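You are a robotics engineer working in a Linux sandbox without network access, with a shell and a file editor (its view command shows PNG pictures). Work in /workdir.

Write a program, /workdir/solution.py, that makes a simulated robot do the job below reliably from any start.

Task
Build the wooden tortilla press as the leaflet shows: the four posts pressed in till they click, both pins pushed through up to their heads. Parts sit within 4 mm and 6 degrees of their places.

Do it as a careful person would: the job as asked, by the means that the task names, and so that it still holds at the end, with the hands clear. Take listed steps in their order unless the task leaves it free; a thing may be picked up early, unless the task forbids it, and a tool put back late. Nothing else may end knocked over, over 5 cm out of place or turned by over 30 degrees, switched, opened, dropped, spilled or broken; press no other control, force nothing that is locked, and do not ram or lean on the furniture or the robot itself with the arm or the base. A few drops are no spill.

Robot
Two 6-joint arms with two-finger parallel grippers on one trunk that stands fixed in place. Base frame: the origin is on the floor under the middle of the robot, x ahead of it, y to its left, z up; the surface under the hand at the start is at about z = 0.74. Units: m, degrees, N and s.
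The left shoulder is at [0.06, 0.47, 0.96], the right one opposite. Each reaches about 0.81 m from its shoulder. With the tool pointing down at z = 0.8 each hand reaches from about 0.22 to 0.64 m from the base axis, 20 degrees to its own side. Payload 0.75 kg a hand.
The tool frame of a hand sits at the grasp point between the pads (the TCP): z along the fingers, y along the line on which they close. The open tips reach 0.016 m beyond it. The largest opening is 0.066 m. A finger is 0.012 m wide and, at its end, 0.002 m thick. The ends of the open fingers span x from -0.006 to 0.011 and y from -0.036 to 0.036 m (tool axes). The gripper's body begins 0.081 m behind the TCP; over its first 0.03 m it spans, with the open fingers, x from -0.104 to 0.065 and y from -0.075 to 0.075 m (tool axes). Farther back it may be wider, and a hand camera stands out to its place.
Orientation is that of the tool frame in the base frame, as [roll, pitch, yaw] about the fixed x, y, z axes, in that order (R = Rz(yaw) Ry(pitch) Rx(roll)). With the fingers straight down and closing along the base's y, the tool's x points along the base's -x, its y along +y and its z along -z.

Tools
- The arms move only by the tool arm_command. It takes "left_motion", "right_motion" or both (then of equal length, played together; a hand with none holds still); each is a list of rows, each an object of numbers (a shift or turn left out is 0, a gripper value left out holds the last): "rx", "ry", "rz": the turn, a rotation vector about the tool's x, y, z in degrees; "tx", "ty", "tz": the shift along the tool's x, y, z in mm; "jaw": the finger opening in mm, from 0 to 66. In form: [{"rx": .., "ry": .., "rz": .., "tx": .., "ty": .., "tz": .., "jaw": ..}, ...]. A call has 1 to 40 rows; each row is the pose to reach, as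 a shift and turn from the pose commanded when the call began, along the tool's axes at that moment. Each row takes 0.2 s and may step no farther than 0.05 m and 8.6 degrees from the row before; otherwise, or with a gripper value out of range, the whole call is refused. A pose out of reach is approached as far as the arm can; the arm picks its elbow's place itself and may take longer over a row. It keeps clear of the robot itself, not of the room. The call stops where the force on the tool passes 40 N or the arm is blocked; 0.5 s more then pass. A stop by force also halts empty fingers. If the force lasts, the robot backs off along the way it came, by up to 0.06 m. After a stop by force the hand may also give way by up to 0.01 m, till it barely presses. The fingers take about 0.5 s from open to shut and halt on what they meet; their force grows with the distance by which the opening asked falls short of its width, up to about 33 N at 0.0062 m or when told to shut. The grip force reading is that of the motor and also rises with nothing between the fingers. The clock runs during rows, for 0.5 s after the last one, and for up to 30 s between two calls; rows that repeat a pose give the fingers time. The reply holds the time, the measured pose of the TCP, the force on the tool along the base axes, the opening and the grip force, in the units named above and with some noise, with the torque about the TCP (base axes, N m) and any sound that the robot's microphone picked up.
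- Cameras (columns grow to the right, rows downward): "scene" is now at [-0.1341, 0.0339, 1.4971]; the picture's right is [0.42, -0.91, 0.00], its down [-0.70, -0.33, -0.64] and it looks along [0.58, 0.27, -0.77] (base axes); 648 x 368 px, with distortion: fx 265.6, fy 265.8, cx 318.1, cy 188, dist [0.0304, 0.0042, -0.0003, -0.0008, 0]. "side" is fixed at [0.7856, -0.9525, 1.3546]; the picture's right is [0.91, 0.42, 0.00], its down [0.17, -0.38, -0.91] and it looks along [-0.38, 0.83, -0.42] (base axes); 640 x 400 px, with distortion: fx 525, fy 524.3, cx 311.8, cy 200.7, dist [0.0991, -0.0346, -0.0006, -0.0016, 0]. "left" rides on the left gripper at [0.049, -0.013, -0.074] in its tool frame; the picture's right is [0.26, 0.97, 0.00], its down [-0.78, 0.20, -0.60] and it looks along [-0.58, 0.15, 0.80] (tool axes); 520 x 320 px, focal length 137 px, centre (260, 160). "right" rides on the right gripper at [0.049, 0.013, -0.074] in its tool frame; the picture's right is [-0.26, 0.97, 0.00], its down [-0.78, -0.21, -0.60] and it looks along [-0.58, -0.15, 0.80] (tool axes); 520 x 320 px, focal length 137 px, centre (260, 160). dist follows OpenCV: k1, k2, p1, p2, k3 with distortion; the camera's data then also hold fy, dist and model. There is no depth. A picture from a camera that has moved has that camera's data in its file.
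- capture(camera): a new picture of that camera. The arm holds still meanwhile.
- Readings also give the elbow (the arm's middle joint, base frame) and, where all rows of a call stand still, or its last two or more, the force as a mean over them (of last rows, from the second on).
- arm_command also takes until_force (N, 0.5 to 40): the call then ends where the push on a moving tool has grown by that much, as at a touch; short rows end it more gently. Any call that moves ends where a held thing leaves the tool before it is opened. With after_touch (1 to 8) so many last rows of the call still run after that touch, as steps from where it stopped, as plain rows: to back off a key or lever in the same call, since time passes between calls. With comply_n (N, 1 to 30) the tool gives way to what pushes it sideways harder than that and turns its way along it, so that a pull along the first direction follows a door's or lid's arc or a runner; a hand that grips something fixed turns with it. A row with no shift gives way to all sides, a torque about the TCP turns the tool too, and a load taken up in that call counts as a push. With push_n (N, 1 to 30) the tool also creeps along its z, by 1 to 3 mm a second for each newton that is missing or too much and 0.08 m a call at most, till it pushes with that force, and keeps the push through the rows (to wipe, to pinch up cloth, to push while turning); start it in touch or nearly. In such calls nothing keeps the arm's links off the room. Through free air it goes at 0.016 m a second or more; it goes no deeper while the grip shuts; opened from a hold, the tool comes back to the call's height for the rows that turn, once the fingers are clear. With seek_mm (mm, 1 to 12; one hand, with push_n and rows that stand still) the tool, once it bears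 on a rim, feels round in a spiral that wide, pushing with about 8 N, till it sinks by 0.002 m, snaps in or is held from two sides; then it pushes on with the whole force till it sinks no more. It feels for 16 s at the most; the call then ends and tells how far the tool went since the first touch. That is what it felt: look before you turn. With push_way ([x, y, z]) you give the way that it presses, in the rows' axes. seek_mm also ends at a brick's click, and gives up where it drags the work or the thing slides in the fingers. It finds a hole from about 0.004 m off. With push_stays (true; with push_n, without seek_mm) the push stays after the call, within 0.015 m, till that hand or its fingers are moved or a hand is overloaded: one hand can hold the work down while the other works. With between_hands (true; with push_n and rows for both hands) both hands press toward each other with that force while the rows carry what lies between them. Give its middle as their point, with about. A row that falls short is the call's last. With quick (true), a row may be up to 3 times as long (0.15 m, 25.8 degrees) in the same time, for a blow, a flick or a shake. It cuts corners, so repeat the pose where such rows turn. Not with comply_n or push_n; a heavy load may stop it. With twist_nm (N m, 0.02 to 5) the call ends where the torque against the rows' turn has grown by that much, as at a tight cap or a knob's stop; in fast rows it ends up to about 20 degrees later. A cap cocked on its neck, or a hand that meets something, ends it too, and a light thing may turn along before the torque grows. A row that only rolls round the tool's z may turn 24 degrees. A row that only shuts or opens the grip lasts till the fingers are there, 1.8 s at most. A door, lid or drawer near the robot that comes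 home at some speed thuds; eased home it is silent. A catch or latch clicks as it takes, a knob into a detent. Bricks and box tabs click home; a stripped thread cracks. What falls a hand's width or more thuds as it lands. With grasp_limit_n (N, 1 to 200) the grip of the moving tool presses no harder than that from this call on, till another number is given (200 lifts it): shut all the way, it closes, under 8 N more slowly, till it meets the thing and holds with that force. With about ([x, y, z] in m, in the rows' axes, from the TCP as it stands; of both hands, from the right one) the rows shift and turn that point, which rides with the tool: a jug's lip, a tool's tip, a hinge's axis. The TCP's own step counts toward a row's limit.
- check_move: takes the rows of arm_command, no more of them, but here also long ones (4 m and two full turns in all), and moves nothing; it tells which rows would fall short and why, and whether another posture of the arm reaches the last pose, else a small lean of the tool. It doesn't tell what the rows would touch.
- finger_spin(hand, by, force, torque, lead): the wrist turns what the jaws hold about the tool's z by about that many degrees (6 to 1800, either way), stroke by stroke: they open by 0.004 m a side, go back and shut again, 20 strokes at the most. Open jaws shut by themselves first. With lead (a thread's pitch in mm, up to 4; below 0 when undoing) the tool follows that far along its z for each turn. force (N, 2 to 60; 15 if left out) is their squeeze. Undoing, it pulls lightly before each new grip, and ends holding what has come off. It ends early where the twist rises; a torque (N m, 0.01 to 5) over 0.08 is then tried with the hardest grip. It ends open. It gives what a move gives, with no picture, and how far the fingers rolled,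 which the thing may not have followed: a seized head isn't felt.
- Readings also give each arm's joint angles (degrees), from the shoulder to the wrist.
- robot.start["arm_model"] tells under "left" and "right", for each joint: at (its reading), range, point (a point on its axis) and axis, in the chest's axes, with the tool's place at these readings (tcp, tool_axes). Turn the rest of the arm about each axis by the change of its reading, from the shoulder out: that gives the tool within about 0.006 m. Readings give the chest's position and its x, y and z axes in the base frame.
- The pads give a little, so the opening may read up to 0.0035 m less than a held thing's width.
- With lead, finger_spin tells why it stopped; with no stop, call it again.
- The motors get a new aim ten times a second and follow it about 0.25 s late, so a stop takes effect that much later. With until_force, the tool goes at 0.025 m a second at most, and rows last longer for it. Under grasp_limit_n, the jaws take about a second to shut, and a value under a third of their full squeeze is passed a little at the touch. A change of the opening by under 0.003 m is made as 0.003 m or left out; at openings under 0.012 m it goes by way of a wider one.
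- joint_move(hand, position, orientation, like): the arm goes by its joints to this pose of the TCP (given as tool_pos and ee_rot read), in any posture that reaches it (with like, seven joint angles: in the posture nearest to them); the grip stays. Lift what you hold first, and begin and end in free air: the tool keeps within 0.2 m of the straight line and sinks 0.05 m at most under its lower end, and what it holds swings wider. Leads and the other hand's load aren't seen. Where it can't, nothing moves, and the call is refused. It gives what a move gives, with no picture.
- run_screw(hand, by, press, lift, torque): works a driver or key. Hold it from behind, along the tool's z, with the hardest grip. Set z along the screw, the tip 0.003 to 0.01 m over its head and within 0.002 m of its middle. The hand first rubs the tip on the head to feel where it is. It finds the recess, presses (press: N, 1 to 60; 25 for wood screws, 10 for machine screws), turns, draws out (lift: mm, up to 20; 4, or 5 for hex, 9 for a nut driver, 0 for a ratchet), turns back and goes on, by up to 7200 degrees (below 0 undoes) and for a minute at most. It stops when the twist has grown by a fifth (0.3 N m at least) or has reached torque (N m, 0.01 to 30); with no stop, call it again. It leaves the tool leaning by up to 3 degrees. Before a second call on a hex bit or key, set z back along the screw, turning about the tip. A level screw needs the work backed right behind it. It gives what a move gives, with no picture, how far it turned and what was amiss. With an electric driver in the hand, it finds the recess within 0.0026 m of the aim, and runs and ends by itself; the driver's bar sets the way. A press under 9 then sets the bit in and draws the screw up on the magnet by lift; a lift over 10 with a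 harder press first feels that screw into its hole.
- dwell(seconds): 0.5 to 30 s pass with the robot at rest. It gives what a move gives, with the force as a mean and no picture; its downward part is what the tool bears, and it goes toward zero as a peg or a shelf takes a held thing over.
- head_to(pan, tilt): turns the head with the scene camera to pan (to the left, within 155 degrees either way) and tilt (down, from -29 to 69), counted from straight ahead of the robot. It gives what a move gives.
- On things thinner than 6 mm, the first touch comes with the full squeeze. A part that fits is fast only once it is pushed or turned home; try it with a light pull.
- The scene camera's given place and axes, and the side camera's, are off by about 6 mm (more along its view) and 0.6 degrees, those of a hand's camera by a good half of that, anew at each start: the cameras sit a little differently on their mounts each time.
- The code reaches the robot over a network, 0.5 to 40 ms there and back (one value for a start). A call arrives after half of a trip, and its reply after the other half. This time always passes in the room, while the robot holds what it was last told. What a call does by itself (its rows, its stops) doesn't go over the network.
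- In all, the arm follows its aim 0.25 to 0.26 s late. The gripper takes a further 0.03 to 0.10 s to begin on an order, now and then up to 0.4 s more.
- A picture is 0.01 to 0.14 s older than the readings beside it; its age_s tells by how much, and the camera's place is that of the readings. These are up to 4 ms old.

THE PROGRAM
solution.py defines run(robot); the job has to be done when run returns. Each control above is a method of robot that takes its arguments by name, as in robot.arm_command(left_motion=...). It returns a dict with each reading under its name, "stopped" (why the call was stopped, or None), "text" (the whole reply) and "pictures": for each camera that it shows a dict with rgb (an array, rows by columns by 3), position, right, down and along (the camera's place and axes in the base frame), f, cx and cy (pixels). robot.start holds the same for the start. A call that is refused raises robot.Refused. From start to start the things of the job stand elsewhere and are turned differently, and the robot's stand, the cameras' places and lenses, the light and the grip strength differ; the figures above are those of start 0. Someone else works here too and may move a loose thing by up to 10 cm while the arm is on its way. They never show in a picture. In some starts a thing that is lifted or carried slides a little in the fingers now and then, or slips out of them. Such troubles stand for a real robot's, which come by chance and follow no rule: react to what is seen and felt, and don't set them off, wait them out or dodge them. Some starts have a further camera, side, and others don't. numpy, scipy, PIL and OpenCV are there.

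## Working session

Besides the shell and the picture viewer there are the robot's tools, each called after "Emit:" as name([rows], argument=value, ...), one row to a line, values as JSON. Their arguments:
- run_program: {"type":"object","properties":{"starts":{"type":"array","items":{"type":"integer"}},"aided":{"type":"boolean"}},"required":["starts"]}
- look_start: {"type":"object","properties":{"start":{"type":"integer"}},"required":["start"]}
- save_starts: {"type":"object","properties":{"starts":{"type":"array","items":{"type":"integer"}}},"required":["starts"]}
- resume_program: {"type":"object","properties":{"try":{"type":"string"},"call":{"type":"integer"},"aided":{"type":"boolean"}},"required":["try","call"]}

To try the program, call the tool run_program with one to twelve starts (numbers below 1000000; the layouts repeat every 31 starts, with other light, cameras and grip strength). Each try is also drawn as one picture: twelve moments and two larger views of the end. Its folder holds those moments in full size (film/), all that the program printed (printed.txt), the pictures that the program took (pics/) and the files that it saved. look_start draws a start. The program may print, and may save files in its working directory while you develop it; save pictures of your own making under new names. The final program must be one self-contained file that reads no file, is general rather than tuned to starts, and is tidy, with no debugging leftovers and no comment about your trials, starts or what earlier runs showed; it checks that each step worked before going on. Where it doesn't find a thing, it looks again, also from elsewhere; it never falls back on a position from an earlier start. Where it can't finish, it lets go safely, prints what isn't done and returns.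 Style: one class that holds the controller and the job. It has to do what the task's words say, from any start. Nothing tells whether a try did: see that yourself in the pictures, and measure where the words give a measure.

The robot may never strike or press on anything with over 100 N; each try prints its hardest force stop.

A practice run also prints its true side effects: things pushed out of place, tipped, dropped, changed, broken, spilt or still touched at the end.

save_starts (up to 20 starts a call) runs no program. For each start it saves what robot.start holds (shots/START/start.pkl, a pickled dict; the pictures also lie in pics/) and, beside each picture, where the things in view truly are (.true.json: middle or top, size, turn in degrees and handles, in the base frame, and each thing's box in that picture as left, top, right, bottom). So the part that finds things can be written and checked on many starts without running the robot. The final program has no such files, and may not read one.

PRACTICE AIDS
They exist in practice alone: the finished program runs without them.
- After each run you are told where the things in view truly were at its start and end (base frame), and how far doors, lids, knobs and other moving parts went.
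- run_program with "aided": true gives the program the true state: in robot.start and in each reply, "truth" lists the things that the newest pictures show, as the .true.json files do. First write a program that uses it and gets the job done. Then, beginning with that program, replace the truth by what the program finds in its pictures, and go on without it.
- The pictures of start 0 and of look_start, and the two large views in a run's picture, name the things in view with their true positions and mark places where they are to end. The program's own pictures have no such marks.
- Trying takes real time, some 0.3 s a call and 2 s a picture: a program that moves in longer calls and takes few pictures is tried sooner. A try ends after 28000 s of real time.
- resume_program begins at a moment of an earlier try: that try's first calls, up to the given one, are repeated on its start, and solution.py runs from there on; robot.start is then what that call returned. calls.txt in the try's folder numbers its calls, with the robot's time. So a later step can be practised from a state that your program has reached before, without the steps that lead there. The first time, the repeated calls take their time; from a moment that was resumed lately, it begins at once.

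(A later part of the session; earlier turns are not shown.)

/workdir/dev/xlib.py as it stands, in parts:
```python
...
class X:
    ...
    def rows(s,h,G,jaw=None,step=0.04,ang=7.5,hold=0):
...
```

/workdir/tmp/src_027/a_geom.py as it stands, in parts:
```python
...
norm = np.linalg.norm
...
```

```bash
cd /workdir && cat src/i_fit.py
```

```text
    # ------------------------------------------------------------ fitting

    def target(self, job, back, aside=np.zeros(3)):
        """The tool's pose at which the held part is so far back from its place, and so far aside."""
        step = job.step
        return (self.pose(self.host(step)) @ shift(aside - step.way * back) @ step.place @ job.like
                @ inverse(job.part.pose))

    def offset(self, step, part):
        """Where the part's lead is from its place, in the host's axes."""
        lead = part.shape.lead[None]
        return (apply(self.relative(part, self.host(step))[0], lead) - apply(step.place, lead))[0]

    def likeness(self, step, part):
        """Which of its like poses in its place the part is nearest to, and by how many degrees it is off."""
        likes = part.shape.symmetries
        misses = inverse(step.place @ likes) @ self.relative(part, self.host(step))[0]
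        angles = np.degrees(Rotation.from_matrix(misses[:, :3, :3]).magnitude())
        return likes[angles.argmin()], angles.min()

    def remaining(self, job):
        return -self.offset(job.step, job.part) @ job.step.way

    def heading(self, job):
        return self.pose(self.host(job.step))[:3, :3] @ job.step.way

    def align(self, job, back, tolerance, aside=np.zeros(3)):
        lead = apply(job.part.pose, job.part.shape.lead[None])[0]
        self.settle(job.arm, self.target(job, back, aside), tolerance, lead, 5, self.heading(job))

    def advance(self, job, back, force=0.0, aside=np.zeros(3), straight=True):
        """Moves the held part on its way in touch, with a push on top."""
        path = self.line(job.arm, self.target(job, back, aside))
        self.follow(job.arm, path if straight else path[-1:], 0.2 if straight else 0.4, push=force * self.heading(job))
        if job.step.kind == "pin":
            self.loosen(self.base, self.freedom(self.base, 1.5, 0.7, (0.01, 0.01)))

    def glance(self, job):
        for arm in job.watchers:
            self.look(arm.side, self.host(job.step), job.part)

    def seat(self, job):
        """Takes in that the part is in its hole, both at its lead and at the rim."""
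        step, part, back = job.step, job.part, self.remaining(job)
        pose = shift(-back * step.way) @ step.place @ job.like
        axis = step.way @ pose[:3, :3]
        levers = np.vstack([np.cross(np.eye(3), axis) @ adjoint(shift(axis * depth - part.shape.lead))[:3]
                            for depth in (0, step.short + step.rim - back)])
        self.loosen(part, self.freedom(part, 0.5, 0.5))
        self.measure(part, self.host(step), pose, levers.T @ levers / (0.8 * MM) ** 2, np.zeros(6), np.zeros((6, 6)))

    def observe(self, job):
        for arm in job.watchers:
            self.check(arm, self.host(job.step), job.part)

    def new_job(self, arm, step, like):
        return Record(arm=arm, step=step, part=arm.held, like=like, watchers=[arm])

    def approach(self, arm, step):
        """Carries the part before its place. The plate hides the base, so it first stops beside it. Where the hand's
        own camera is no help, the other hand comes to watch."""
        part, other = arm.held, self.other(arm)
        ways = self.present_ways(arm, step, part)
        job, bend = self.new_job(arm, step, part.shape.symmetries[ways.cost.argmin()]), ways.bend[ways.cost.argmin()]
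        if step.kind == "plate":
            stops = np.array([self.target(job, step.hover, Y * side) for side in (-0.11, 0.11)])
            costs = self.reach(arm, stops[:, None])[0] + 10 * norm(stops[:, :3, 3] - self.middle(part), axis=1)
            if np.isfinite(costs.min()):
                self.travel(arm, stops[costs.argmin()], bend)
                self.observe(job)
        self.travel(arm, self.target(job, step.short + step.hover), bend)
        self.observe(job)
        if step.kind == "plate":
            self.align(job, 0.06, 2 * MM)
        if self.blind(arm) and self.spot(other, part, self.host(step)):
            job.watchers.append(other)
        return job

    def feel(self, job, aside):
        """Goes on at the rim, in strokes so short that a part which lands on it does not turn in the fingers. Gives
        whether the lead got past."""
        arm, heading, rim = job.arm, self.heading(job), job.step.short + job.step.rim
        bent = arm.joints + self.bearing(arm, arm.joints, 6 * heading) - self.bearing(arm, arm.joints, 0 * heading)
        stroke = np.clip((chain(arm.side, bent)[-1] - chain(arm.side, arm.joints)[-1])[:3, 3] @ heading, 3 * MM, 6 * MM)
        self.advance(job, rim - stroke, 0, aside)
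        if rim - 6 * MM < (left := self.remaining(job)) < rim - stroke + 4.3 * MM:
            self.advance(job, max(left - stroke, rim - 9 * MM), 1, aside)
        if self.remaining(job) > rim - 3.5 * MM:
            return False
        self.glance(job)
        return self.remaining(job) < rim - 3 * MM

    def enter(self, job):
        """Feeds the part's lead past the rim. Where it lands on the rim it is drawn back, and tried where the hole
        is then likeliest to be."""
        step, rim = job.step, job.step.short + job.step.rim
        spots = combinations(*[np.linspace(-3, 3, 31)] * 2).T @ [np.cross(step.way, X), X]
        catch = np.exp(-(norm(spots[:, None] - spots, axis=2) / 0.7) ** 4)
        chance, drift, spots = (1 + norm(spots, axis=1) ** 2) ** -2.2, np.zeros(3), spots * step.probe
        for _ in range(6 if self.blind(job.arm) and len(job.watchers) + job.arm.mishaps < 2 else 12):
            aside = spots[(catch @ chance).argmax()] - 0.7 * drift
            self.align(job, rim + 8 * MM, 2.5 * MM, aside)
            self.observe(job)
            self.align(job, rim + 4 * MM, 1.1 * MM, aside)
            if self.feel(job, aside):
                return
            landed = self.offset(step, job.part) * (1 - np.abs(step.way))
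            drift = (drift + landed - aside) / 2
            for place, trust in ((landed, 0.75), (aside, 0.3)):
                chance *= 1 - trust * catch[norm(spots - place, axis=1).argmin()]
            self.advance(job, rim + 8 * MM, 0, aside)
            self.loosen(job.part, self.freedom(job.part, 0.3, 1))
        raise Setback(f"the {step.name} does not go in")

    def press(self, job, forces):
        """Pushes the part down, harder and harder, till a post clicks, another part is home or the hand slips."""
        for n, force in enumerate(forces):
            if self.clicked if job.step.clicks else self.remaining(job) < 1 * MM:
                return
            if force > 10 and self.remaining(job) > 5 * MM:
                self.look(job.arm.side, self.host(job.step), job.part)
                if self.remaining(job) > job.step.rim - 3 * MM:
                    raise Setback(f"the {job.step.name} stands on the rim")
            if n and (self.remaining(job) < -4 * MM or norm(self.offset(job.step, job.part)[:2]) > 5 * MM):
                return
            self.advance(job, 0, force, straight=n == 0)

    def lower(self, job):
        """Sets down a part that lies loose in its place, without any push."""
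        for _ in range(3):
            self.align(job, 3 * MM, 0.9 * MM)
            self.observe(job)
            if norm(self.offset(job.step, job.part)[:2]) < 1 * MM:
                break
        self.advance(job, -1.5 * MM)

    def slide(self, job, back):
        """Pushes a pin on in short strokes, for the base would slide away before it. Between the two posts it is
        wiggled where it catches; if it doesn't get into the part that it joins to them, that has to be set anew."""
        wiggles, left = [np.zeros(3), np.zeros(3), Z, -Z, X, -X, 2 * Z, -2 * Z], self.remaining(job)
        while left > back + 0.8 * MM and len(wiggles) > (0 if max(back + 4 * MM, FAR_POST) < left < NEAR_POST else 6):
            self.seat(job)
            goal = left - 12 * MM if left > back + 13 * MM else back - 2.5 * MM
            self.advance(job, goal, 2.5 * (len(wiggles) < 8), wiggles[0] * 1.5 * MM)
            self.glance(job)
            before, left = left, self.remaining(job)
            if left > max(before - 3 * MM, (before + back) / 2):
                del wiggles[0]
        if not back and len(wiggles) > 6 and -1 * MM < left < FAR_POST:
            self.advance(job, -2.5 * MM, 2.5)
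            self.glance(job)
        if job.step.lodged < left < NEAR_POST:
            self.first(job.step.joins).done = False
        if left > job.step.lodged:
            raise Setback(f"the {job.step.name} does not go on")

    def regrip(self, step, part):
        """Takes a part that is in its host but not home, by a grip that can go all the way, and brings it home."""
        shape, like = part.shape, self.likeness(step, part)[0]
        tools, ends = self.pose(part) @ shape.grips, self.pose(self.host(step)) @ step.place @ like @ shape.grips
        runs = np.stack([tools @ shift(0, 0, -0.05), tools, ends, ends @ shift(0, 0, -0.04)], 1)
        tilt, gap = angle_between(tools[:, :3, 2], -Z), np.zeros(len(tools))
        index = np.flatnonzero((tilt < 72) & (shape.widths > 0.01))
        gap[index] = self.room(ends[index, None], shape.widths[index], self.furniture(part))
        cost = shape.weakness + (tilt / step.tilt) ** 2 + self.reluctance(part) + 3 * (1 - gap / 0.005).clip(0) ** 2
        hold = self.best_hold(part, runs, dict.fromkeys(self.arms, np.where(gap > 0.5 * MM, cost, np.inf)),
                              self.furniture(), slice(0, 4))
        if np.isfinite(hold.cost):
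            self.take(part, hold)
            self.job = self.new_job(hold.arm, step, like)
            self.complete(self.job, 0)
        elif step.kind == "pin":
            self.nudge(step, part)
        else:
            raise Setback(f"no hand gets at the {step.name}")

    def nudge(self, step, pin):
        """Pushes a pin that no grip can take home with the shut fingertips, in three strokes."""
        place = step.place @ self.likeness(step, pin)[0]
        tools, ends = self.pose(pin) @ shift(-5 * MM * Y) @ NUDGES, self.pose(self.base) @ place @ NUDGES
        runs = np.stack([tools @ shift(0, 0, -0.045), tools, ends, ends @ shift(0, 0, -0.04)], 1)
        askew = 3 * (NUDGES[:, 1, 2] - 0.3) ** 2 + 2 * NUDGES[:, 1, 0] ** 2
        cost, shut = (angle_between(tools[:, :3, 2], -Z) / 45) ** 2 + askew, np.full(len(runs), -8 * MM)
        options = [(self.rate(arm, runs, cost, shut, self.furniture(pin), slice(0, 4), (4 * MM,)), arm)
                   for arm in self.arms.values()]
        ways, arm = min(options, key=lambda option: option[0].cost.min())
        i = ways.cost.argmin()
        if not np.isfinite(ways.cost[i]):
            raise Setback(f"no hand gets at the {step.name}")
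        self.stand_by(self.other(arm))
        self.travel(arm, runs[i, 0], ways.bend[i], 0.03)
        self.watch(arm, pin)
        start = self.pose(pin) @ shift(-5 * MM * Y) @ NUDGES[i]
        self.glide(arm, start @ shift(0, 0, -0.02), jaw=0)
        self.settle(arm, start, 1.5 * MM)
        pin.sure, left = False, -self.offset(step, pin) @ step.way
        for back in (2 * left / 3, left / 3, -2.5 * MM):
            self.settle(arm, self.pose(self.base) @ place @ shift(-back * Y) @ NUDGES[i], 1.2 * MM, tries=3)
            self.sink(step, pin, max(back, 0))
            self.look(arm.side, self.base)
        self.glide(arm, self.pose(self.base) @ place @ shift(-4 * MM * Y) @ NUDGES[i], 0.3)
        self.glide(arm, self.pose(arm) @ shift(0, 0, -0.04), 0.3)

    def examine(self, step, part):
        """Looks at a part in its host, from elsewhere too if need be. Gives whether it was seen."""
        part.seen, point = 0, apply(self.pose(part), (part.shape.lead + part.shape.centre)[None] / 2)[0]
        for _ in range(3):
            picture = self.close_up(self.middle(part) if step.kind == "pin" else point, 0.11, part)
            if picture:
                self.loosen(self.base, self.freedom(self.base, 0.5, 0.3, (0.01, 0.01)))
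                self.study(picture, (self.host(step), part))
            if part.seen or not picture:
                break
            self.viewpoints.append(self.pose(picture["camera"].parent))
        self.viewpoints.clear()
        return part.seen > 0

    def sits(self, step, part):
        """Whether the part is in its host, if not yet home."""
        offset = self.offset(step, part)
        return (norm(np.cross(offset, step.way)) < (6 * MM if step.slot else 15 * MM)
                and -step.short - step.rim < offset @ step.way < 4 * MM and self.likeness(step, part)[1] < 15)

    def appraise(self, step, part):
        """A released part is done, or has to be gripped again, or counts as loose again."""
        seen = self.examine(step, part)
        if not seen and self.host(step).absent:
            self.doubt_about([self.base])
        if not seen or not self.sits(step, part):
            self.attach(part, None)
            part.step, part.sure = None, False
            raise Setback(f"the {step.name} has not stayed in its place")
        offset = self.offset(step, part)
        if step.clicks:
            part.done = self.clicked
        elif step.kind == "pin":
            part.done = -offset @ step.way < 1.5 * MM
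        else:
            part.done = (norm(np.cross(offset, step.way)) < step.tolerance and -offset @ step.way < 2.5 * MM
                         and self.likeness(step, part)[1] < 3.5)
        part.sure = True

    def complete(self, job, short):
        """Takes a part that has entered its host on to its place, or a pin to so far short of it, and lets it go."""
        if job.step.kind == "pin":
            self.slide(job, short)
        elif job.step.slot:
            self.press(job, (3, 9, 14, 19, 24, 29, 33, 37) if job.step.clicks else (3, 6, 12))
        else:
            self.lower(job)
        self.release(job)

    def insert(self, step):
        """Fetches a part for the step and brings it into its host. Gives that part."""
        job = self.approach(self.fetch(step), step)
        self.job, self.clicked = job, False
        self.enter(job)
        if step.slot:
            self.seat(job)
        self.complete(job, step.short)
        return job.part

    def carry_out(self, step):
        """Brings the step's part into its host, or from there home, and sees how it sits."""
        part = next((thing for thing in self.things if thing.step is step), None)
        if part:
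            for arm in self.arms.values():
                if arm.held:
                    self.set_down(arm)
            if part.sure:
                self.regrip(step, part)
        else:
            part = self.insert(step)
        if not part.done:
            self.appraise(step, part)

    def release(self, job):
        """Leaves the part in its host. One in a slot is in line with it, however it has shifted in the fingers."""
        step, part, back = job.step, job.part, max(self.remaining(job), 0)
        self.job, part.step, part.sure = None, step, False
        self.let_go(job.arm, self.host(step))
        if step.clicks and self.clicked:
            self.put(part, self.base, step.place, spread(0.2, 0.2))
            part.done = part.sure = True
            self.look(job.arm.side, self.base, part)
        elif step.kind == "pin":
            self.sink(step, part, back)
        elif step.slot:
            self.put(part, self.host(step), shift(-back * step.way) @ step.place @ job.like, spread((1, 1, 2), 2))

    def sink(self, step, pin, back):
        """Takes in that a pin lies free in its hole, so far from home. It droops while its centre is outside."""
        droop, pivot = 0.11 / max(step.short + step.rim - back, 0.02), shift(0, back + POST_HALF * MM, 0)
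        tilt = turn(X, droop * (back > pin.shape.centre[1] - 4 * MM))
        self.put(pin, self.base, step.place @ shift(0, POST_HALF * MM, 0) @ tilt @ inverse(pivot),
                 adjoint(pivot) @ spread((0.4, 2.5, 0.4), (droop / 3, 0.1, droop / 3)) @ adjoint(pivot).T)
```

```bash
cd /workdir && ./mk && ./py dev/lint.py solution.py -l | grep -v 'unused local' | head -20; wc -l solution.py; grep -nE 'open\(|pickle|truth|/workdir|np\.load|imwrite|import os|import sys' solution.py; awk 'length>120' solution.py | wc -l; md5sum solution.py
```

```text
self attrs undefined set()
methods unused set()
fields unused set()
2455 solution.py
0
e275e3f98dd3eefe4cb4104899ee5233  solution.py
```

Emit:
run_program(starts=[180,181,182,183,184,185,186,187,188,189,190,191], aided=false)

```text
start 180: the program ran to its end; ended at 741 s after 489 calls; force stops 0; side effects: none; picture: runs/028_start180/film.png
truly, at the start (base frame, m): press base middle [0.448, 0.122, 0.751], turned 87.0 degrees; top plate middle [0.424, 0.486, 0.763], turned 102.0 degrees; pressure block middle [0.378, -0.308, 0.757], turned 63.0 degrees; press lever middle [0.626, 0.414, 0.752], turned 71.0 degrees; steel pin middle [0.37, -0.132, 0.764], turned -84.0 degrees; steel pin middle [0.378, -0.203, 0.764], turned -84.0 degrees; short post middle [0.458, -0.203, 0.747], turned 141.0 degrees; short post middle [0.66, -0.109, 0.747], turned -26.0 degrees; tall post middle [0.475, -0.392, 0.747], turned 97.0 degrees; tall post middle [0.606, 0.073, 0.747], turned 166.0 degrees; pin rest middle [0.379, -0.167, 0.752], turned -84.0 degrees; slotted board middle [0.57, -0.19, 0.75], turned -90.0 degrees
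truly, at the end (base frame, m): press base middle [0.444, 0.122, 0.751], turned 86.0 degrees; top plate middle [0.443, 0.107, 0.785], turned 86.0 degrees; pressure block middle [0.444, 0.123, 0.813], turned -94.0 degrees; press lever middle [0.444, 0.112, 0.841], turned 87.0 degrees; steel pin middle [0.451, 0.223, 0.842], turned 86.0 degrees; steel pin middle [0.437, 0.021, 0.793], turned 86.0 degrees; short post middle [0.46, 0.019, 0.777], turned 86.0 degrees; short post middle [0.413, 0.022, 0.777], turned -94.0 degrees; tall post middle [0.474, 0.221, 0.802], turned 86.0 degrees; tall post middle [0.427, 0.224, 0.802], turned 86.0 degrees
The tortilla press is built.

start 181: the program ran to its end; ended at 790 s after 526 calls; force stops 0; side effects: none; picture: runs/028_start181/film.png
truly, at the start (base frame, m): press base middle [0.401, 0.194, 0.751], turned -169.0 degrees; top plate middle [0.38, 0.458, 0.763], turned 180.0 degrees; pressure block middle [0.27, -0.207, 0.757], turned -61.0 degrees; press lever middle [0.528, 0.543, 0.752], turned -87.0 degrees; steel pin middle [0.272, -0.018, 0.764], turned -114.0 degrees; steel pin middle [0.242, -0.083, 0.764], turned -114.0 degrees; short post middle [0.489, 0.041, 0.747], turned 71.0 degrees; short post middle [0.479, -0.275, 0.747], turned 155.0 degrees; tall post middle [0.313, -0.104, 0.747], turned -36.0 degrees; tall post middle [0.564, -0.154, 0.747], turned 1.0 degrees; pin rest middle [0.262, -0.053, 0.752], turned -114.0 degrees; slotted board middle [0.47, -0.09, 0.75], turned -90.0 degrees
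truly, at the end (base frame, m): press base middle [0.401, 0.192, 0.751], turned -169.0 degrees; top plate middle [0.416, 0.194, 0.785], turned -169.0 degrees; pressure block middle [0.401, 0.191, 0.813], turned -169.0 degrees; press lever middle [0.41, 0.193, 0.841], turned -169.0 degrees; steel pin middle [0.501, 0.211, 0.793], turned -169.0 degrees; steel pin middle [0.302, 0.173, 0.841], turned -169.0 degrees; short post middle [0.505, 0.187, 0.777], turned 9.0 degrees; short post middle [0.497, 0.234, 0.777], turned -170.0 degrees; tall post middle [0.297, 0.196, 0.802], turned 11.0 degrees; tall post middle [0.306, 0.15, 0.802], turned 11.0 degrees
The tortilla press is built.

start 182: the program ran to its end; ended at 736 s after 506 calls; force stops 0; side effects: none; picture: runs/028_start182/film.png
truly, at the start (base frame, m): press base middle [0.39, 0.307, 0.751], turned -3.0 degrees; top plate middle [0.355, 0.535, 0.763], turned 79.0 degrees; pressure block middle [0.478, 0.118, 0.757], turned 9.0 degrees; press lever middle [0.559, 0.567, 0.752], turned -89.0 degrees; steel pin middle [0.282, 0.028, 0.764], turned -88.0 degrees; steel pin middle [0.284, -0.043, 0.764], turned -88.0 degrees; short post middle [0.258, -0.154, 0.747], turned 52.0 degrees; short post middle [0.359, 0.159, 0.747], turned -105.0 degrees; tall post middle [0.382, -0.022, 0.747], turned -1.0 degrees; tall post middle [0.586, -0.066, 0.747], turned -175.0 degrees; pin rest middle [0.288, -0.007, 0.752], turned -88.0 degrees; slotted board middle [0.47, -0.04, 0.75], turned -90.0 degrees; leaflet middle [0.709, 0.29, 0.873], turned -86.0 degrees
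truly, at the end (base frame, m): press base middle [0.388, 0.314, 0.751], turned -6.0 degrees; top plate middle [0.372, 0.316, 0.785], turned -6.0 degrees; pressure block middle [0.387, 0.315, 0.813], turned -6.0 degrees; press lever middle [0.379, 0.316, 0.841], turned -6.0 degrees; steel pin middle [0.489, 0.304, 0.841], turned -6.0 degrees; steel pin middle [0.286, 0.324, 0.793], turned -5.0 degrees; short post middle [0.284, 0.301, 0.777], turned 174.0 degrees; short post middle [0.289, 0.347, 0.777], turned -5.0 degrees; tall post middle [0.486, 0.281, 0.802], turned 174.0 degrees; tall post middle [0.491, 0.327, 0.802], turned 174.0 degrees
The tortilla press is built.

start 183: the program ran to its end; ended at 785 s after 528 calls; force stops 0; side effects: none; picture: runs/028_start183/film.png
truly, at the start (base frame, m): press base middle [0.319, 0.07, 0.751], turned 89.0 degrees; top plate middle [0.354, 0.367, 0.763], turned 180.0 degrees; pressure block middle [0.567, -0.166, 0.757], turned -71.0 degrees; press lever middle [0.518, 0.253, 0.752], turned -78.0 degrees; steel pin middle [0.336, -0.137, 0.764], turned -103.0 degrees; steel pin middle [0.319, -0.206, 0.764], turned -103.0 degrees; short post middle [0.367, -0.336, 0.747], turned 81.0 degrees; short post middle [0.5, 0.04, 0.747], turned 137.0 degrees; tall post middle [0.592, -0.297, 0.747], turned 29.0 degrees; tall post middle [0.549, -0.037, 0.747], turned 118.0 degrees; pin rest middle [0.332, -0.173, 0.752], turned -103.0 degrees; slotted board middle [0.47, -0.19, 0.75], turned -90.0 degrees; leaflet middle [0.712, 0.003, 0.873], turned -90.0 degrees
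truly, at the end (base frame, m): press base middle [0.317, 0.069, 0.751], turned 89.0 degrees; top plate middle [0.317, 0.053, 0.785], turned 89.0 degrees; pressure block middle [0.318, 0.069, 0.813], turned -91.0 degrees; press lever middle [0.316, 0.06, 0.841], turned 89.0 degrees; steel pin middle [0.315, -0.032, 0.793], turned 89.0 degrees; steel pin middle [0.318, 0.171, 0.842], turned -91.0 degrees; short post middle [0.339, -0.032, 0.777], turned -91.0 degrees; short post middle [0.292, -0.032, 0.777], turned 89.0 degrees; tall post middle [0.342, 0.171, 0.802], turned -91.0 degrees; tall post middle [0.295, 0.171, 0.802], turned -91.0 degrees
The tortilla press is built.

start 184: the program ran to its end; ended at 700 s after 472 calls; force stops 0; side effects: none; picture: runs/028_start184/film.png
truly, at the start (base frame, m): press base middle [0.448, 0.246, 0.751], turned -90.0 degrees; top plate middle [0.422, 0.597, 0.763], turned -101.0 degrees; pressure block middle [0.586, 0.21, 0.757], turned -38.0 degrees; press lever middle [0.374, 0.428, 0.752], turned 173.0 degrees; steel pin middle [0.357, 0.017, 0.764], turned -82.0 degrees; steel pin middle [0.368, -0.054, 0.764], turned -81.0 degrees; short post middle [0.296, 0.142, 0.747], turned 173.0 degrees; short post middle [0.516, -0.207, 0.747], turned 44.0 degrees; tall post middle [0.582, 0.322, 0.747], turned 175.0 degrees; tall post middle [0.362, -0.215, 0.747], turned 65.0 degrees; pin rest middle [0.367, -0.018, 0.752], turned -81.0 degrees; slotted board middle [0.52, -0.04, 0.75], turned -90.0 degrees
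truly, at the end (base frame, m): press base middle [0.45, 0.246, 0.751], turned -91.0 degrees; top plate middle [0.451, 0.261, 0.785], turned -91.0 degrees; pressure block middle [0.451, 0.245, 0.813], turned 89.0 degrees; press lever middle [0.45, 0.255, 0.841], turned -91.0 degrees; steel pin middle [0.451, 0.347, 0.793], turned -91.0 degrees; steel pin middle [0.448, 0.144, 0.842], turned -91.0 degrees; short post middle [0.475, 0.347, 0.777], turned 90.0 degrees; short post middle [0.428, 0.348, 0.777], turned -90.0 degrees; tall post middle [0.472, 0.144, 0.802], turned -90.0 degrees; tall post middle [0.425, 0.145, 0.802], turned 89.0 degrees
The tortilla press is built.

start 185: the program ran to its end; ended at 717 s after 486 calls; force stops 0; side effects: none; picture: runs/028_start185/film.png
truly, at the start (base frame, m): press base middle [0.44, 0.2, 0.751], turned -90.0 degrees; top plate middle [0.363, 0.486, 0.763], turned -101.0 degrees; pressure block middle [0.57, 0.075, 0.757], turned 95.0 degrees; press lever middle [0.587, 0.515, 0.752], turned -98.0 degrees; steel pin middle [0.355, -0.034, 0.764], turned -90.0 degrees; steel pin middle [0.355, -0.106, 0.764], turned -90.0 degrees; short post middle [0.439, -0.022, 0.747], turned -9.0 degrees; short post middle [0.389, -0.191, 0.747], turned -178.0 degrees; tall post middle [0.31, 0.044, 0.747], turned 75.0 degrees; tall post middle [0.322, 0.176, 0.747], turned 12.0 degrees; pin rest middle [0.36, -0.07, 0.752], turned -90.0 degrees; slotted board middle [0.52, -0.09, 0.75], turned -90.0 degrees
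truly, at the end (base frame, m): press base middle [0.443, 0.2, 0.751], turned -90.0 degrees; top plate middle [0.443, 0.215, 0.785], turned -90.0 degrees; pressure block middle [0.443, 0.2, 0.813], turned -90.0 degrees; press lever middle [0.443, 0.209, 0.841], turned -90.0 degrees; steel pin middle [0.442, 0.301, 0.792], turned -90.0 degrees; steel pin middle [0.443, 0.098, 0.841], turned -90.0 degrees; short post middle [0.466, 0.301, 0.777], turned 90.0 degrees; short post middle [0.419, 0.301, 0.777], turned 89.0 degrees; tall post middle [0.419, 0.098, 0.802], turned 90.0 degrees; tall post middle [0.466, 0.098, 0.802], turned 90.0 degrees
The tortilla press is built.

start 186: the program ran to its end; ended at 885 s after 579 calls; force stops 0; side effects: none; picture: runs/028_start186/film.png
truly, at the start (base frame, m): press base middle [0.358, 0.222, 0.751], turned 93.0 degrees; top plate middle [0.314, 0.518, 0.763], turned -85.0 degrees; pressure block middle [0.628, -0.161, 0.757], turned 95.0 degrees; press lever middle [0.594, 0.592, 0.752], turned -154.0 degrees; steel pin middle [0.256, -0.053, 0.764], turned -90.0 degrees; steel pin middle [0.255, -0.125, 0.764], turned -90.0 degrees; short post middle [0.466, 0.045, 0.747], turned 132.0 degrees; short post middle [0.358, -0.144, 0.747], turned -112.0 degrees; tall post middle [0.527, 0.063, 0.747], turned -158.0 degrees; tall post middle [0.402, 0.036, 0.747], turned -48.0 degrees; pin rest middle [0.26, -0.089, 0.752], turned -90.0 degrees; slotted board middle [0.47, -0.09, 0.75], turned -90.0 degrees; leaflet middle [0.717, 0.184, 0.873], turned -87.0 degrees
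truly, at the end (base frame, m): press base middle [0.355, 0.222, 0.751], turned 93.0 degrees; top plate middle [0.355, 0.207, 0.785], turned 93.0 degrees; pressure block middle [0.355, 0.223, 0.813], turned 94.0 degrees; press lever middle [0.356, 0.213, 0.841], turned 94.0 degrees; steel pin middle [0.361, 0.121, 0.792], turned 93.0 degrees; steel pin middle [0.349, 0.324, 0.841], turned 93.0 degrees; short post middle [0.338, 0.12, 0.777], turned 93.0 degrees; short post middle [0.384, 0.122, 0.777], turned -86.0 degrees; tall post middle [0.326, 0.322, 0.802], turned -86.0 degrees; tall post middle [0.373, 0.325, 0.802], turned 93.0 degrees
The tortilla press is built.

start 187: the program ran to its end; ended at 769 s after 506 calls; force stops 0; side effects: none; picture: runs/028_start187/film.png
truly, at the start (base frame, m): press base middle [0.5, 0.086, 0.751], turned -96.0 degrees; top plate middle [0.364, 0.383, 0.763], turned -78.0 degrees; pressure block middle [0.621, -0.254, 0.757], turned 95.0 degrees; press lever middle [0.612, 0.391, 0.752], turned 92.0 degrees; steel pin middle [0.362, -0.132, 0.764], turned -88.0 degrees; steel pin middle [0.364, -0.203, 0.764], turned -88.0 degrees; short post middle [0.312, -0.296, 0.747], turned -105.0 degrees; short post middle [0.314, 0.153, 0.747], turned -91.0 degrees; tall post middle [0.407, -0.339, 0.747], turned -29.0 degrees; tall post middle [0.609, -0.362, 0.747], turned -90.0 degrees; pin rest middle [0.368, -0.167, 0.752], turned -88.0 degrees; slotted board middle [0.52, -0.19, 0.75], turned -90.0 degrees; leaflet middle [0.748, 0.059, 0.873], turned -92.0 degrees
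truly, at the end (base frame, m): press base middle [0.501, 0.085, 0.751], turned -97.0 degrees; top plate middle [0.503, 0.101, 0.785], turned -97.0 degrees; pressure block middle [0.502, 0.085, 0.813], turned 83.0 degrees; press lever middle [0.503, 0.095, 0.841], turned -97.0 degrees; steel pin middle [0.514, 0.186, 0.792], turned -97.0 degrees; steel pin middle [0.49, -0.015, 0.841], turned -97.0 degrees; short post middle [0.49, 0.189, 0.777], turned 84.0 degrees; short post middle [0.537, 0.183, 0.777], turned -97.0 degrees; tall post middle [0.466, -0.013, 0.802], turned -97.0 degrees; tall post middle [0.513, -0.018, 0.802], turned -96.0 degrees
The tortilla press is built.

start 188: the program ran to its end; ended at 778 s after 514 calls; force stops 0; side effects: none; picture: runs/028_start188/film.png
truly, at the start (base frame, m): press base middle [0.334, 0.203, 0.751], turned -90.0 degrees; top plate middle [0.28, 0.506, 0.763], turned -98.0 degrees; pressure block middle [0.509, 0.143, 0.757], turned -77.0 degrees; press lever middle [0.445, 0.536, 0.752], turned -108.0 degrees; steel pin middle [0.266, -0.006, 0.764], turned -96.0 degrees; steel pin middle [0.258, -0.078, 0.764], turned -96.0 degrees; short post middle [0.502, 0.237, 0.747], turned -83.0 degrees; short post middle [0.565, -0.09, 0.747], turned 13.0 degrees; tall post middle [0.276, -0.182, 0.747], turned -132.0 degrees; tall post middle [0.418, 0.047, 0.747], turned 83.0 degrees; pin rest middle [0.267, -0.043, 0.752], turned -96.0 degrees; slotted board middle [0.42, -0.09, 0.75], turned -90.0 degrees; leaflet middle [0.685, 0.2, 0.873], turned -97.0 degrees
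truly, at the end (base frame, m): press base middle [0.336, 0.202, 0.751], turned -90.0 degrees; top plate middle [0.336, 0.218, 0.785], turned -90.0 degrees; pressure block middle [0.336, 0.203, 0.813], turned -90.0 degrees; press lever middle [0.336, 0.211, 0.841], turned -90.0 degrees; steel pin middle [0.336, 0.304, 0.793], turned -90.0 degrees; steel pin middle [0.336, 0.1, 0.842], turned -90.0 degrees; short post middle [0.359, 0.303, 0.777], turned 91.0 degrees; short post middle [0.312, 0.303, 0.777], turned 90.0 degrees; tall post middle [0.313, 0.1, 0.802], turned 91.0 degrees; tall post middle [0.36, 0.1, 0.802], turned 91.0 degrees
The tortilla press is built.

start 189: the program ran to its end; ended at 756 s after 487 calls; force stops 0; side effects: none; picture: runs/028_start189/film.png
truly, at the start (base frame, m): press base middle [0.31, 0.132, 0.751], turned -95.0 degrees; top plate middle [0.321, 0.435, 0.763], turned 11.0 degrees; pressure block middle [0.276, -0.287, 0.757], turned -12.0 degrees; press lever middle [0.545, 0.386, 0.752], turned 58.0 degrees; steel pin middle [0.249, -0.068, 0.764], turned -73.0 degrees; steel pin middle [0.27, -0.137, 0.764], turned -73.0 degrees; short post middle [0.492, 0.196, 0.747], turned -50.0 degrees; short post middle [0.514, 0.063, 0.747], turned 4.0 degrees; tall post middle [0.513, -0.146, 0.747], turned -177.0 degrees; tall post middle [0.401, -0.308, 0.747], turned -87.0 degrees; pin rest middle [0.265, -0.101, 0.752], turned -73.0 degrees; slotted board middle [0.42, -0.14, 0.75], turned -90.0 degrees; leaflet middle [0.673, 0.029, 0.873], turned -96.0 degrees
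truly, at the end (base frame, m): press base middle [0.321, 0.127, 0.751], turned -100.0 degrees; top plate middle [0.324, 0.141, 0.785], turned -100.0 degrees; pressure block middle [0.321, 0.126, 0.813], turned -100.0 degrees; press lever middle [0.323, 0.136, 0.841], turned -99.0 degrees; steel pin middle [0.338, 0.226, 0.793], turned -100.0 degrees; steel pin middle [0.304, 0.027, 0.841], turned -100.0 degrees; short post middle [0.315, 0.231, 0.777], turned 81.0 degrees; short post middle [0.361, 0.223, 0.777], turned -99.0 degrees; tall post middle [0.327, 0.023, 0.802], turned 80.0 degrees; tall post middle [0.281, 0.03, 0.802], turned 80.0 degrees
The tortilla press is built.

start 190: the program ran to its end; ended at 710 s after 467 calls; force stops 0; side effects: none; picture: runs/028_start190/film.png
truly, at the start (base frame, m): press base middle [0.4, 0.055, 0.751], turned -90.0 degrees; top plate middle [0.377, 0.414, 0.763], turned 175.0 degrees; pressure block middle [0.7, -0.331, 0.757], turned 146.0 degrees; press lever middle [0.615, 0.356, 0.752], turned 64.0 degrees; steel pin middle [0.285, -0.172, 0.764], turned -95.0 degrees; steel pin middle [0.279, -0.244, 0.764], turned -95.0 degrees; short post middle [0.584, 0.147, 0.747], turned 136.0 degrees; short post middle [0.579, -0.385, 0.747], turned -102.0 degrees; tall post middle [0.405, -0.374, 0.747], turned -24.0 degrees; tall post middle [0.433, -0.207, 0.747], turned 3.0 degrees; slotted board middle [0.52, -0.24, 0.75], turned -90.0 degrees; pin rest middle [0.287, -0.209, 0.752], turned -95.0 degrees; leaflet middle [0.743, -0.025, 0.873], turned -94.0 degrees
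truly, at the end (base frame, m): press base middle [0.401, 0.055, 0.751], turned -90.0 degrees; top plate middle [0.401, 0.07, 0.785], turned -90.0 degrees; pressure block middle [0.401, 0.055, 0.813], turned 90.0 degrees; press lever middle [0.402, 0.064, 0.841], turned -90.0 degrees; steel pin middle [0.401, 0.156, 0.793], turned -90.0 degrees; steel pin middle [0.401, -0.047, 0.841], turned -90.0 degrees; short post middle [0.424, 0.156, 0.777], turned -90.0 degrees; short post middle [0.377, 0.156, 0.777], turned -90.0 degrees; tall post middle [0.378, -0.047, 0.802], turned -90.0 degrees; tall post middle [0.425, -0.047, 0.802], turned -90.0 degrees
The tortilla press is built.

start 191: the program ran to its end; ended at 922 s after 670 calls; force stops 0; side effects: none; picture: runs/028_start191/film.png
truly, at the start (base frame, m): press base middle [0.361, 0.235, 0.751], turned -100.0 degrees; top plate middle [0.289, 0.522, 0.763], turned -88.0 degrees; pressure block middle [0.449, -0.255, 0.757], turned 12.0 degrees; press lever middle [0.562, 0.519, 0.752], turned -125.0 degrees; steel pin middle [0.287, -0.04, 0.764], turned -95.0 degrees; steel pin middle [0.281, -0.112, 0.764], turned -95.0 degrees; short post middle [0.237, -0.189, 0.747], turned -86.0 degrees; short post middle [0.535, -0.237, 0.747], turned 158.0 degrees; tall post middle [0.567, -0.005, 0.747], turned 173.0 degrees; tall post middle [0.503, 0.05, 0.747], turned -68.0 degrees; pin rest middle [0.289, -0.076, 0.752], turned -95.0 degrees; slotted board middle [0.47, -0.09, 0.75], turned -90.0 degrees
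truly, at the end (base frame, m): press base middle [0.367, 0.232, 0.751], turned -99.0 degrees; top plate middle [0.369, 0.248, 0.785], turned -99.0 degrees; pressure block middle [0.367, 0.232, 0.813], turned 81.0 degrees; press lever middle [0.367, 0.241, 0.841], turned -98.0 degrees; steel pin middle [0.382, 0.333, 0.792], turned -99.0 degrees; steel pin middle [0.352, 0.132, 0.842], turned -98.0 degrees; short post middle [0.406, 0.329, 0.777], turned 81.0 degrees; short post middle [0.359, 0.336, 0.777], turned 81.0 degrees; tall post middle [0.375, 0.128, 0.802], turned 81.0 degrees; tall post middle [0.329, 0.135, 0.802], turned 82.0 degrees
The tortilla press is built.
```

```bash
cd /workdir && cp solution.py tmp/solution_028.py && ls runs/028_start180 runs/028_start180/film | head -40; head -c 600 runs/028_start180/calls.txt; echo; tail -3 runs/028_start180/calls.txt | cut -c1-250; cat runs/028_start180/printed.txt; ls runs/028_start180/pics | tail -4; df -h /workdir | tail -1
```

```text
runs/028_start180:
calls.txt
film
film.png
pics
printed.txt
solution.py

runs/028_start180/film:
00_0s.png
01_42s.png
02_68s.png
03_97s.png
04_130s.png
05_164s.png
06_229s.png
07_304s.png
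08_390s.png
09_488s.png
10_610s.png
11_741s.png
1 1.9 s joint_move
2 3.4 s joint_move
3 4.5 s head_to
4 4.5 s capture
5 26.7 s arm_command
6 26.7 s capture
7 31.0 s arm_command
8 31.0 s capture
9 34.4 s arm_command
10 34.4 s capture
11 39.1 s arm_command
12 41.9 s arm_command
13 41.9 s capture
14 44.6 s arm_command
15 44.6 s capture
16 49.4 s arm_command
17 49.4 s capture
18 53.7 s arm_command
19 57.0 s arm_command
20 57.0 s capture
21 62.5 s arm_command
22 62.5 s capture
23 67.9 s arm_command
24 69.9 s arm_command
25 70.0 s capture
26 73.9 s arm_command
27 73.9 s capture
28 78.2 s arm_command
29 78.2 s capture
30 82.5 s arm_command
31 82.5
487 738.5 s arm_command
488 739.4 s arm_command
489 740.8 s arm_command
The tortilla press is built.
523_left.json
523_left.png
525_left.json
525_left.png
/dev/vda        252G  8.5G   73G  11% /
```

View /workdir/runs/028_start191/film.png

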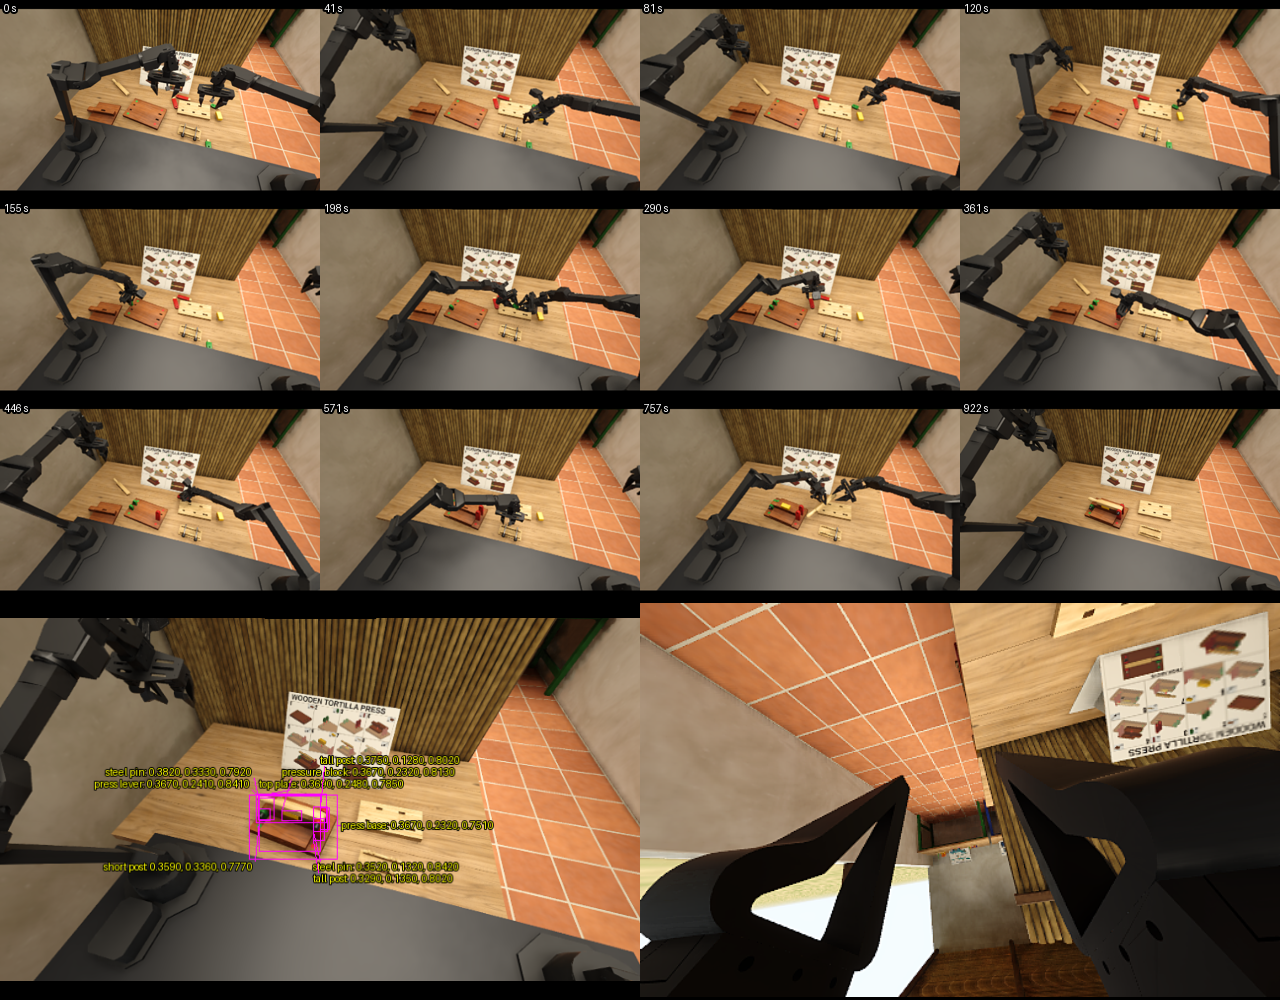

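```bash
cd /workdir && cat > dev/ends.py <<'EOF'
"""./py dev/ends.py FILE: lines 'start | base | plate | block | lever | pin | pin | short | short | tall | tall', each x y z yaw (mm, deg)"""
import sys, numpy as np
names = ["plate", "block", "lever", "pin", "pin", "short", "short", "tall", "tall"]
want = dict(plate=[(-15.7, 0, 34)], block=[(0, 0, 62)], lever=[(-9.3, 0, 91)], pin=[(-101.7, 0.3, 42), (101.7, 0.3, 91)],
            short=[(-101.7, s, 26) for s in (23.5, -23.5)], tall=[(101.7, s, 51) for s in (23.5, -23.5)])
for line in open(sys.argv[1]):
    cells = line.split("|"); rows = np.array([c.split() for c in cells[1:]], float)
    b = rows[0]; c, s = np.cos(np.radians(b[3])), np.sin(np.radians(b[3]))
    out = []
    for n, r in zip(names, rows[1:]):
        d = r[:3] - b[:3]; p = np.array([c * d[0] + s * d[1], -s * d[0] + c * d[1], d[2]])
        e = min((p - w for w in want[n]), key=np.linalg.norm)
        period = 360 if n in ("plate", "lever") else 180
        out.append((np.linalg.norm(e), abs((r[3] - b[3] + period / 2) % period - period / 2), n, e))
    pins = [round(float(o[3][1]), 1) for o in out if o[2] == "pin"]
    print(cells[0], "worst %.1f mm (%s)" % max((o[0], o[2]) for o in out), "worst %.0f deg" % max(o[1] for o in out), "pin axial", pins)
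EOF
cat > tmp/ends_028.txt <<'EOF'
180|444 122 751 86|443 107 785 86|444 123 813 -94|444 112 841 87|451 223 842 86|437 21 793 86|460 19 777 86|413 22 777 -94|474 221 802 86|427 224 802 86
181|401 192 751 -169|416 194 785 -169|401 191 813 -169|410 193 841 -169|501 211 793 -169|302 173 841 -169|505 187 777 9|497 234 777 -170|297 196 802 11|306 150 802 11
182|388 314 751 -6|372 316 785 -6|387 315 813 -6|379 316 841 -6|489 304 841 -6|286 324 793 -5|284 301 777 174|289 347 777 -5|486 281 802 174|491 327 802 174
183|317 69 751 89|317 53 785 89|318 69 813 -91|316 60 841 89|315 -32 793 89|318 171 842 -91|339 -32 777 -91|292 -32 777 89|342 171 802 -91|295 171 802 -91
184|450 246 751 -91|451 261 785 -91|451 245 813 89|450 255 841 -91|451 347 793 -91|448 144 842 -91|475 347 777 90|428 348 777 -90|472 144 802 -90|425 145 802 89
185|443 200 751 -90|443 215 785 -90|443 200 813 -90|443 209 841 -90|442 301 792 -90|443 98 841 -90|466 301 777 90|419 301 777 89|419 98 802 90|466 98 802 90
186|355 222 751 93|355 207 785 93|355 223 813 94|356 213 841 94|361 121 792 93|349 324 841 93|338 120 777 93|384 122 777 -86|326 322 802 -86|373 325 802 93
187|501 85 751 -97|503 101 785 -97|502 85 813 83|503 95 841 -97|514 186 792 -97|490 -15 841 -97|490 189 777 84|537 183 777 -97|466 -13 802 -97|513 -18 802 -96
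188|336 202 751 -90|336 218 785 -90|336 203 813 -90|336 211 841 -90|336 304 793 -90|336 100 842 -90|359 303 777 91|312 303 777 90|313 100 802 91|360 100 802 91
189|321 127 751 -100|324 141 785 -100|321 126 813 -100|323 136 841 -99|338 226 793 -100|304 27 841 -100|315 231 777 81|361 223 777 -99|327 23 802 80|281 30 802 80
190|401 55 751 -90|401 70 785 -90|401 55 813 90|402 64 841 -90|401 156 793 -90|401 -47 841 -90|424 156 777 -90|377 156 777 -90|378 -47 802 -90|425 -47 802 -90
191|367 232 751 -99|369 248 785 -99|367 232 813 81|367 241 841 -98|382 333 792 -99|352 132 842 -98|406 329 777 81|359 336 777 81|375 128 802 81|329 135 802 82
EOF
./py dev/ends.py tmp/ends_028.txt; cat runs/028_start191/calls.txt | awk '{$1="";$2="";$3="";print}' | sort | uniq -c; head -c 900 runs/028_start180/pics/525_left.json
```

```text
180 worst 1.4 mm (lever) worst 1 deg pin axial [-0.2, -0.4]
181 worst 1.4 mm (pin) worst 2 deg pin axial [0.1, -0.5]
182 worst 1.5 mm (lever) worst 1 deg pin axial [0.3, -1.0]
183 worst 1.3 mm (lever) worst 0 deg pin axial [-0.1, 0.5]
184 worst 1.4 mm (block) worst 1 deg pin axial [-1.1, -0.5]
185 worst 1.8 mm (pin) worst 1 deg pin axial [-1.3, -0.3]
186 worst 1.5 mm (pin) worst 1 deg pin axial [-1.0, 0.4]
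187 worst 1.8 mm (pin) worst 1 deg pin axial [0.3, 1.0]
188 worst 1.0 mm (lever) worst 1 deg pin axial [-0.3, -0.3]
189 worst 1.5 mm (plate) worst 1 deg pin axial [-0.7, 0.3]
190 worst 1.4 mm (lever) worst 0 deg pin axial [-0.3, -0.3]
191 worst 1.8 mm (lever) worst 1 deg pin axial [-1.3, 0.5]
    485    arm_command
    182    capture
      1    head_to
      2    joint_move
{"position": [0.3892, 0.05, 0.973], "right": [-0.5282, 0.7916, -0.3071], "down": [0.6585, 0.6102, 0.4405], "along": [0.5362, 0.0305, -0.8435], "f": 136.8, "cx": 260.0, "cy": 160.0, "age_s": 0.021}
```

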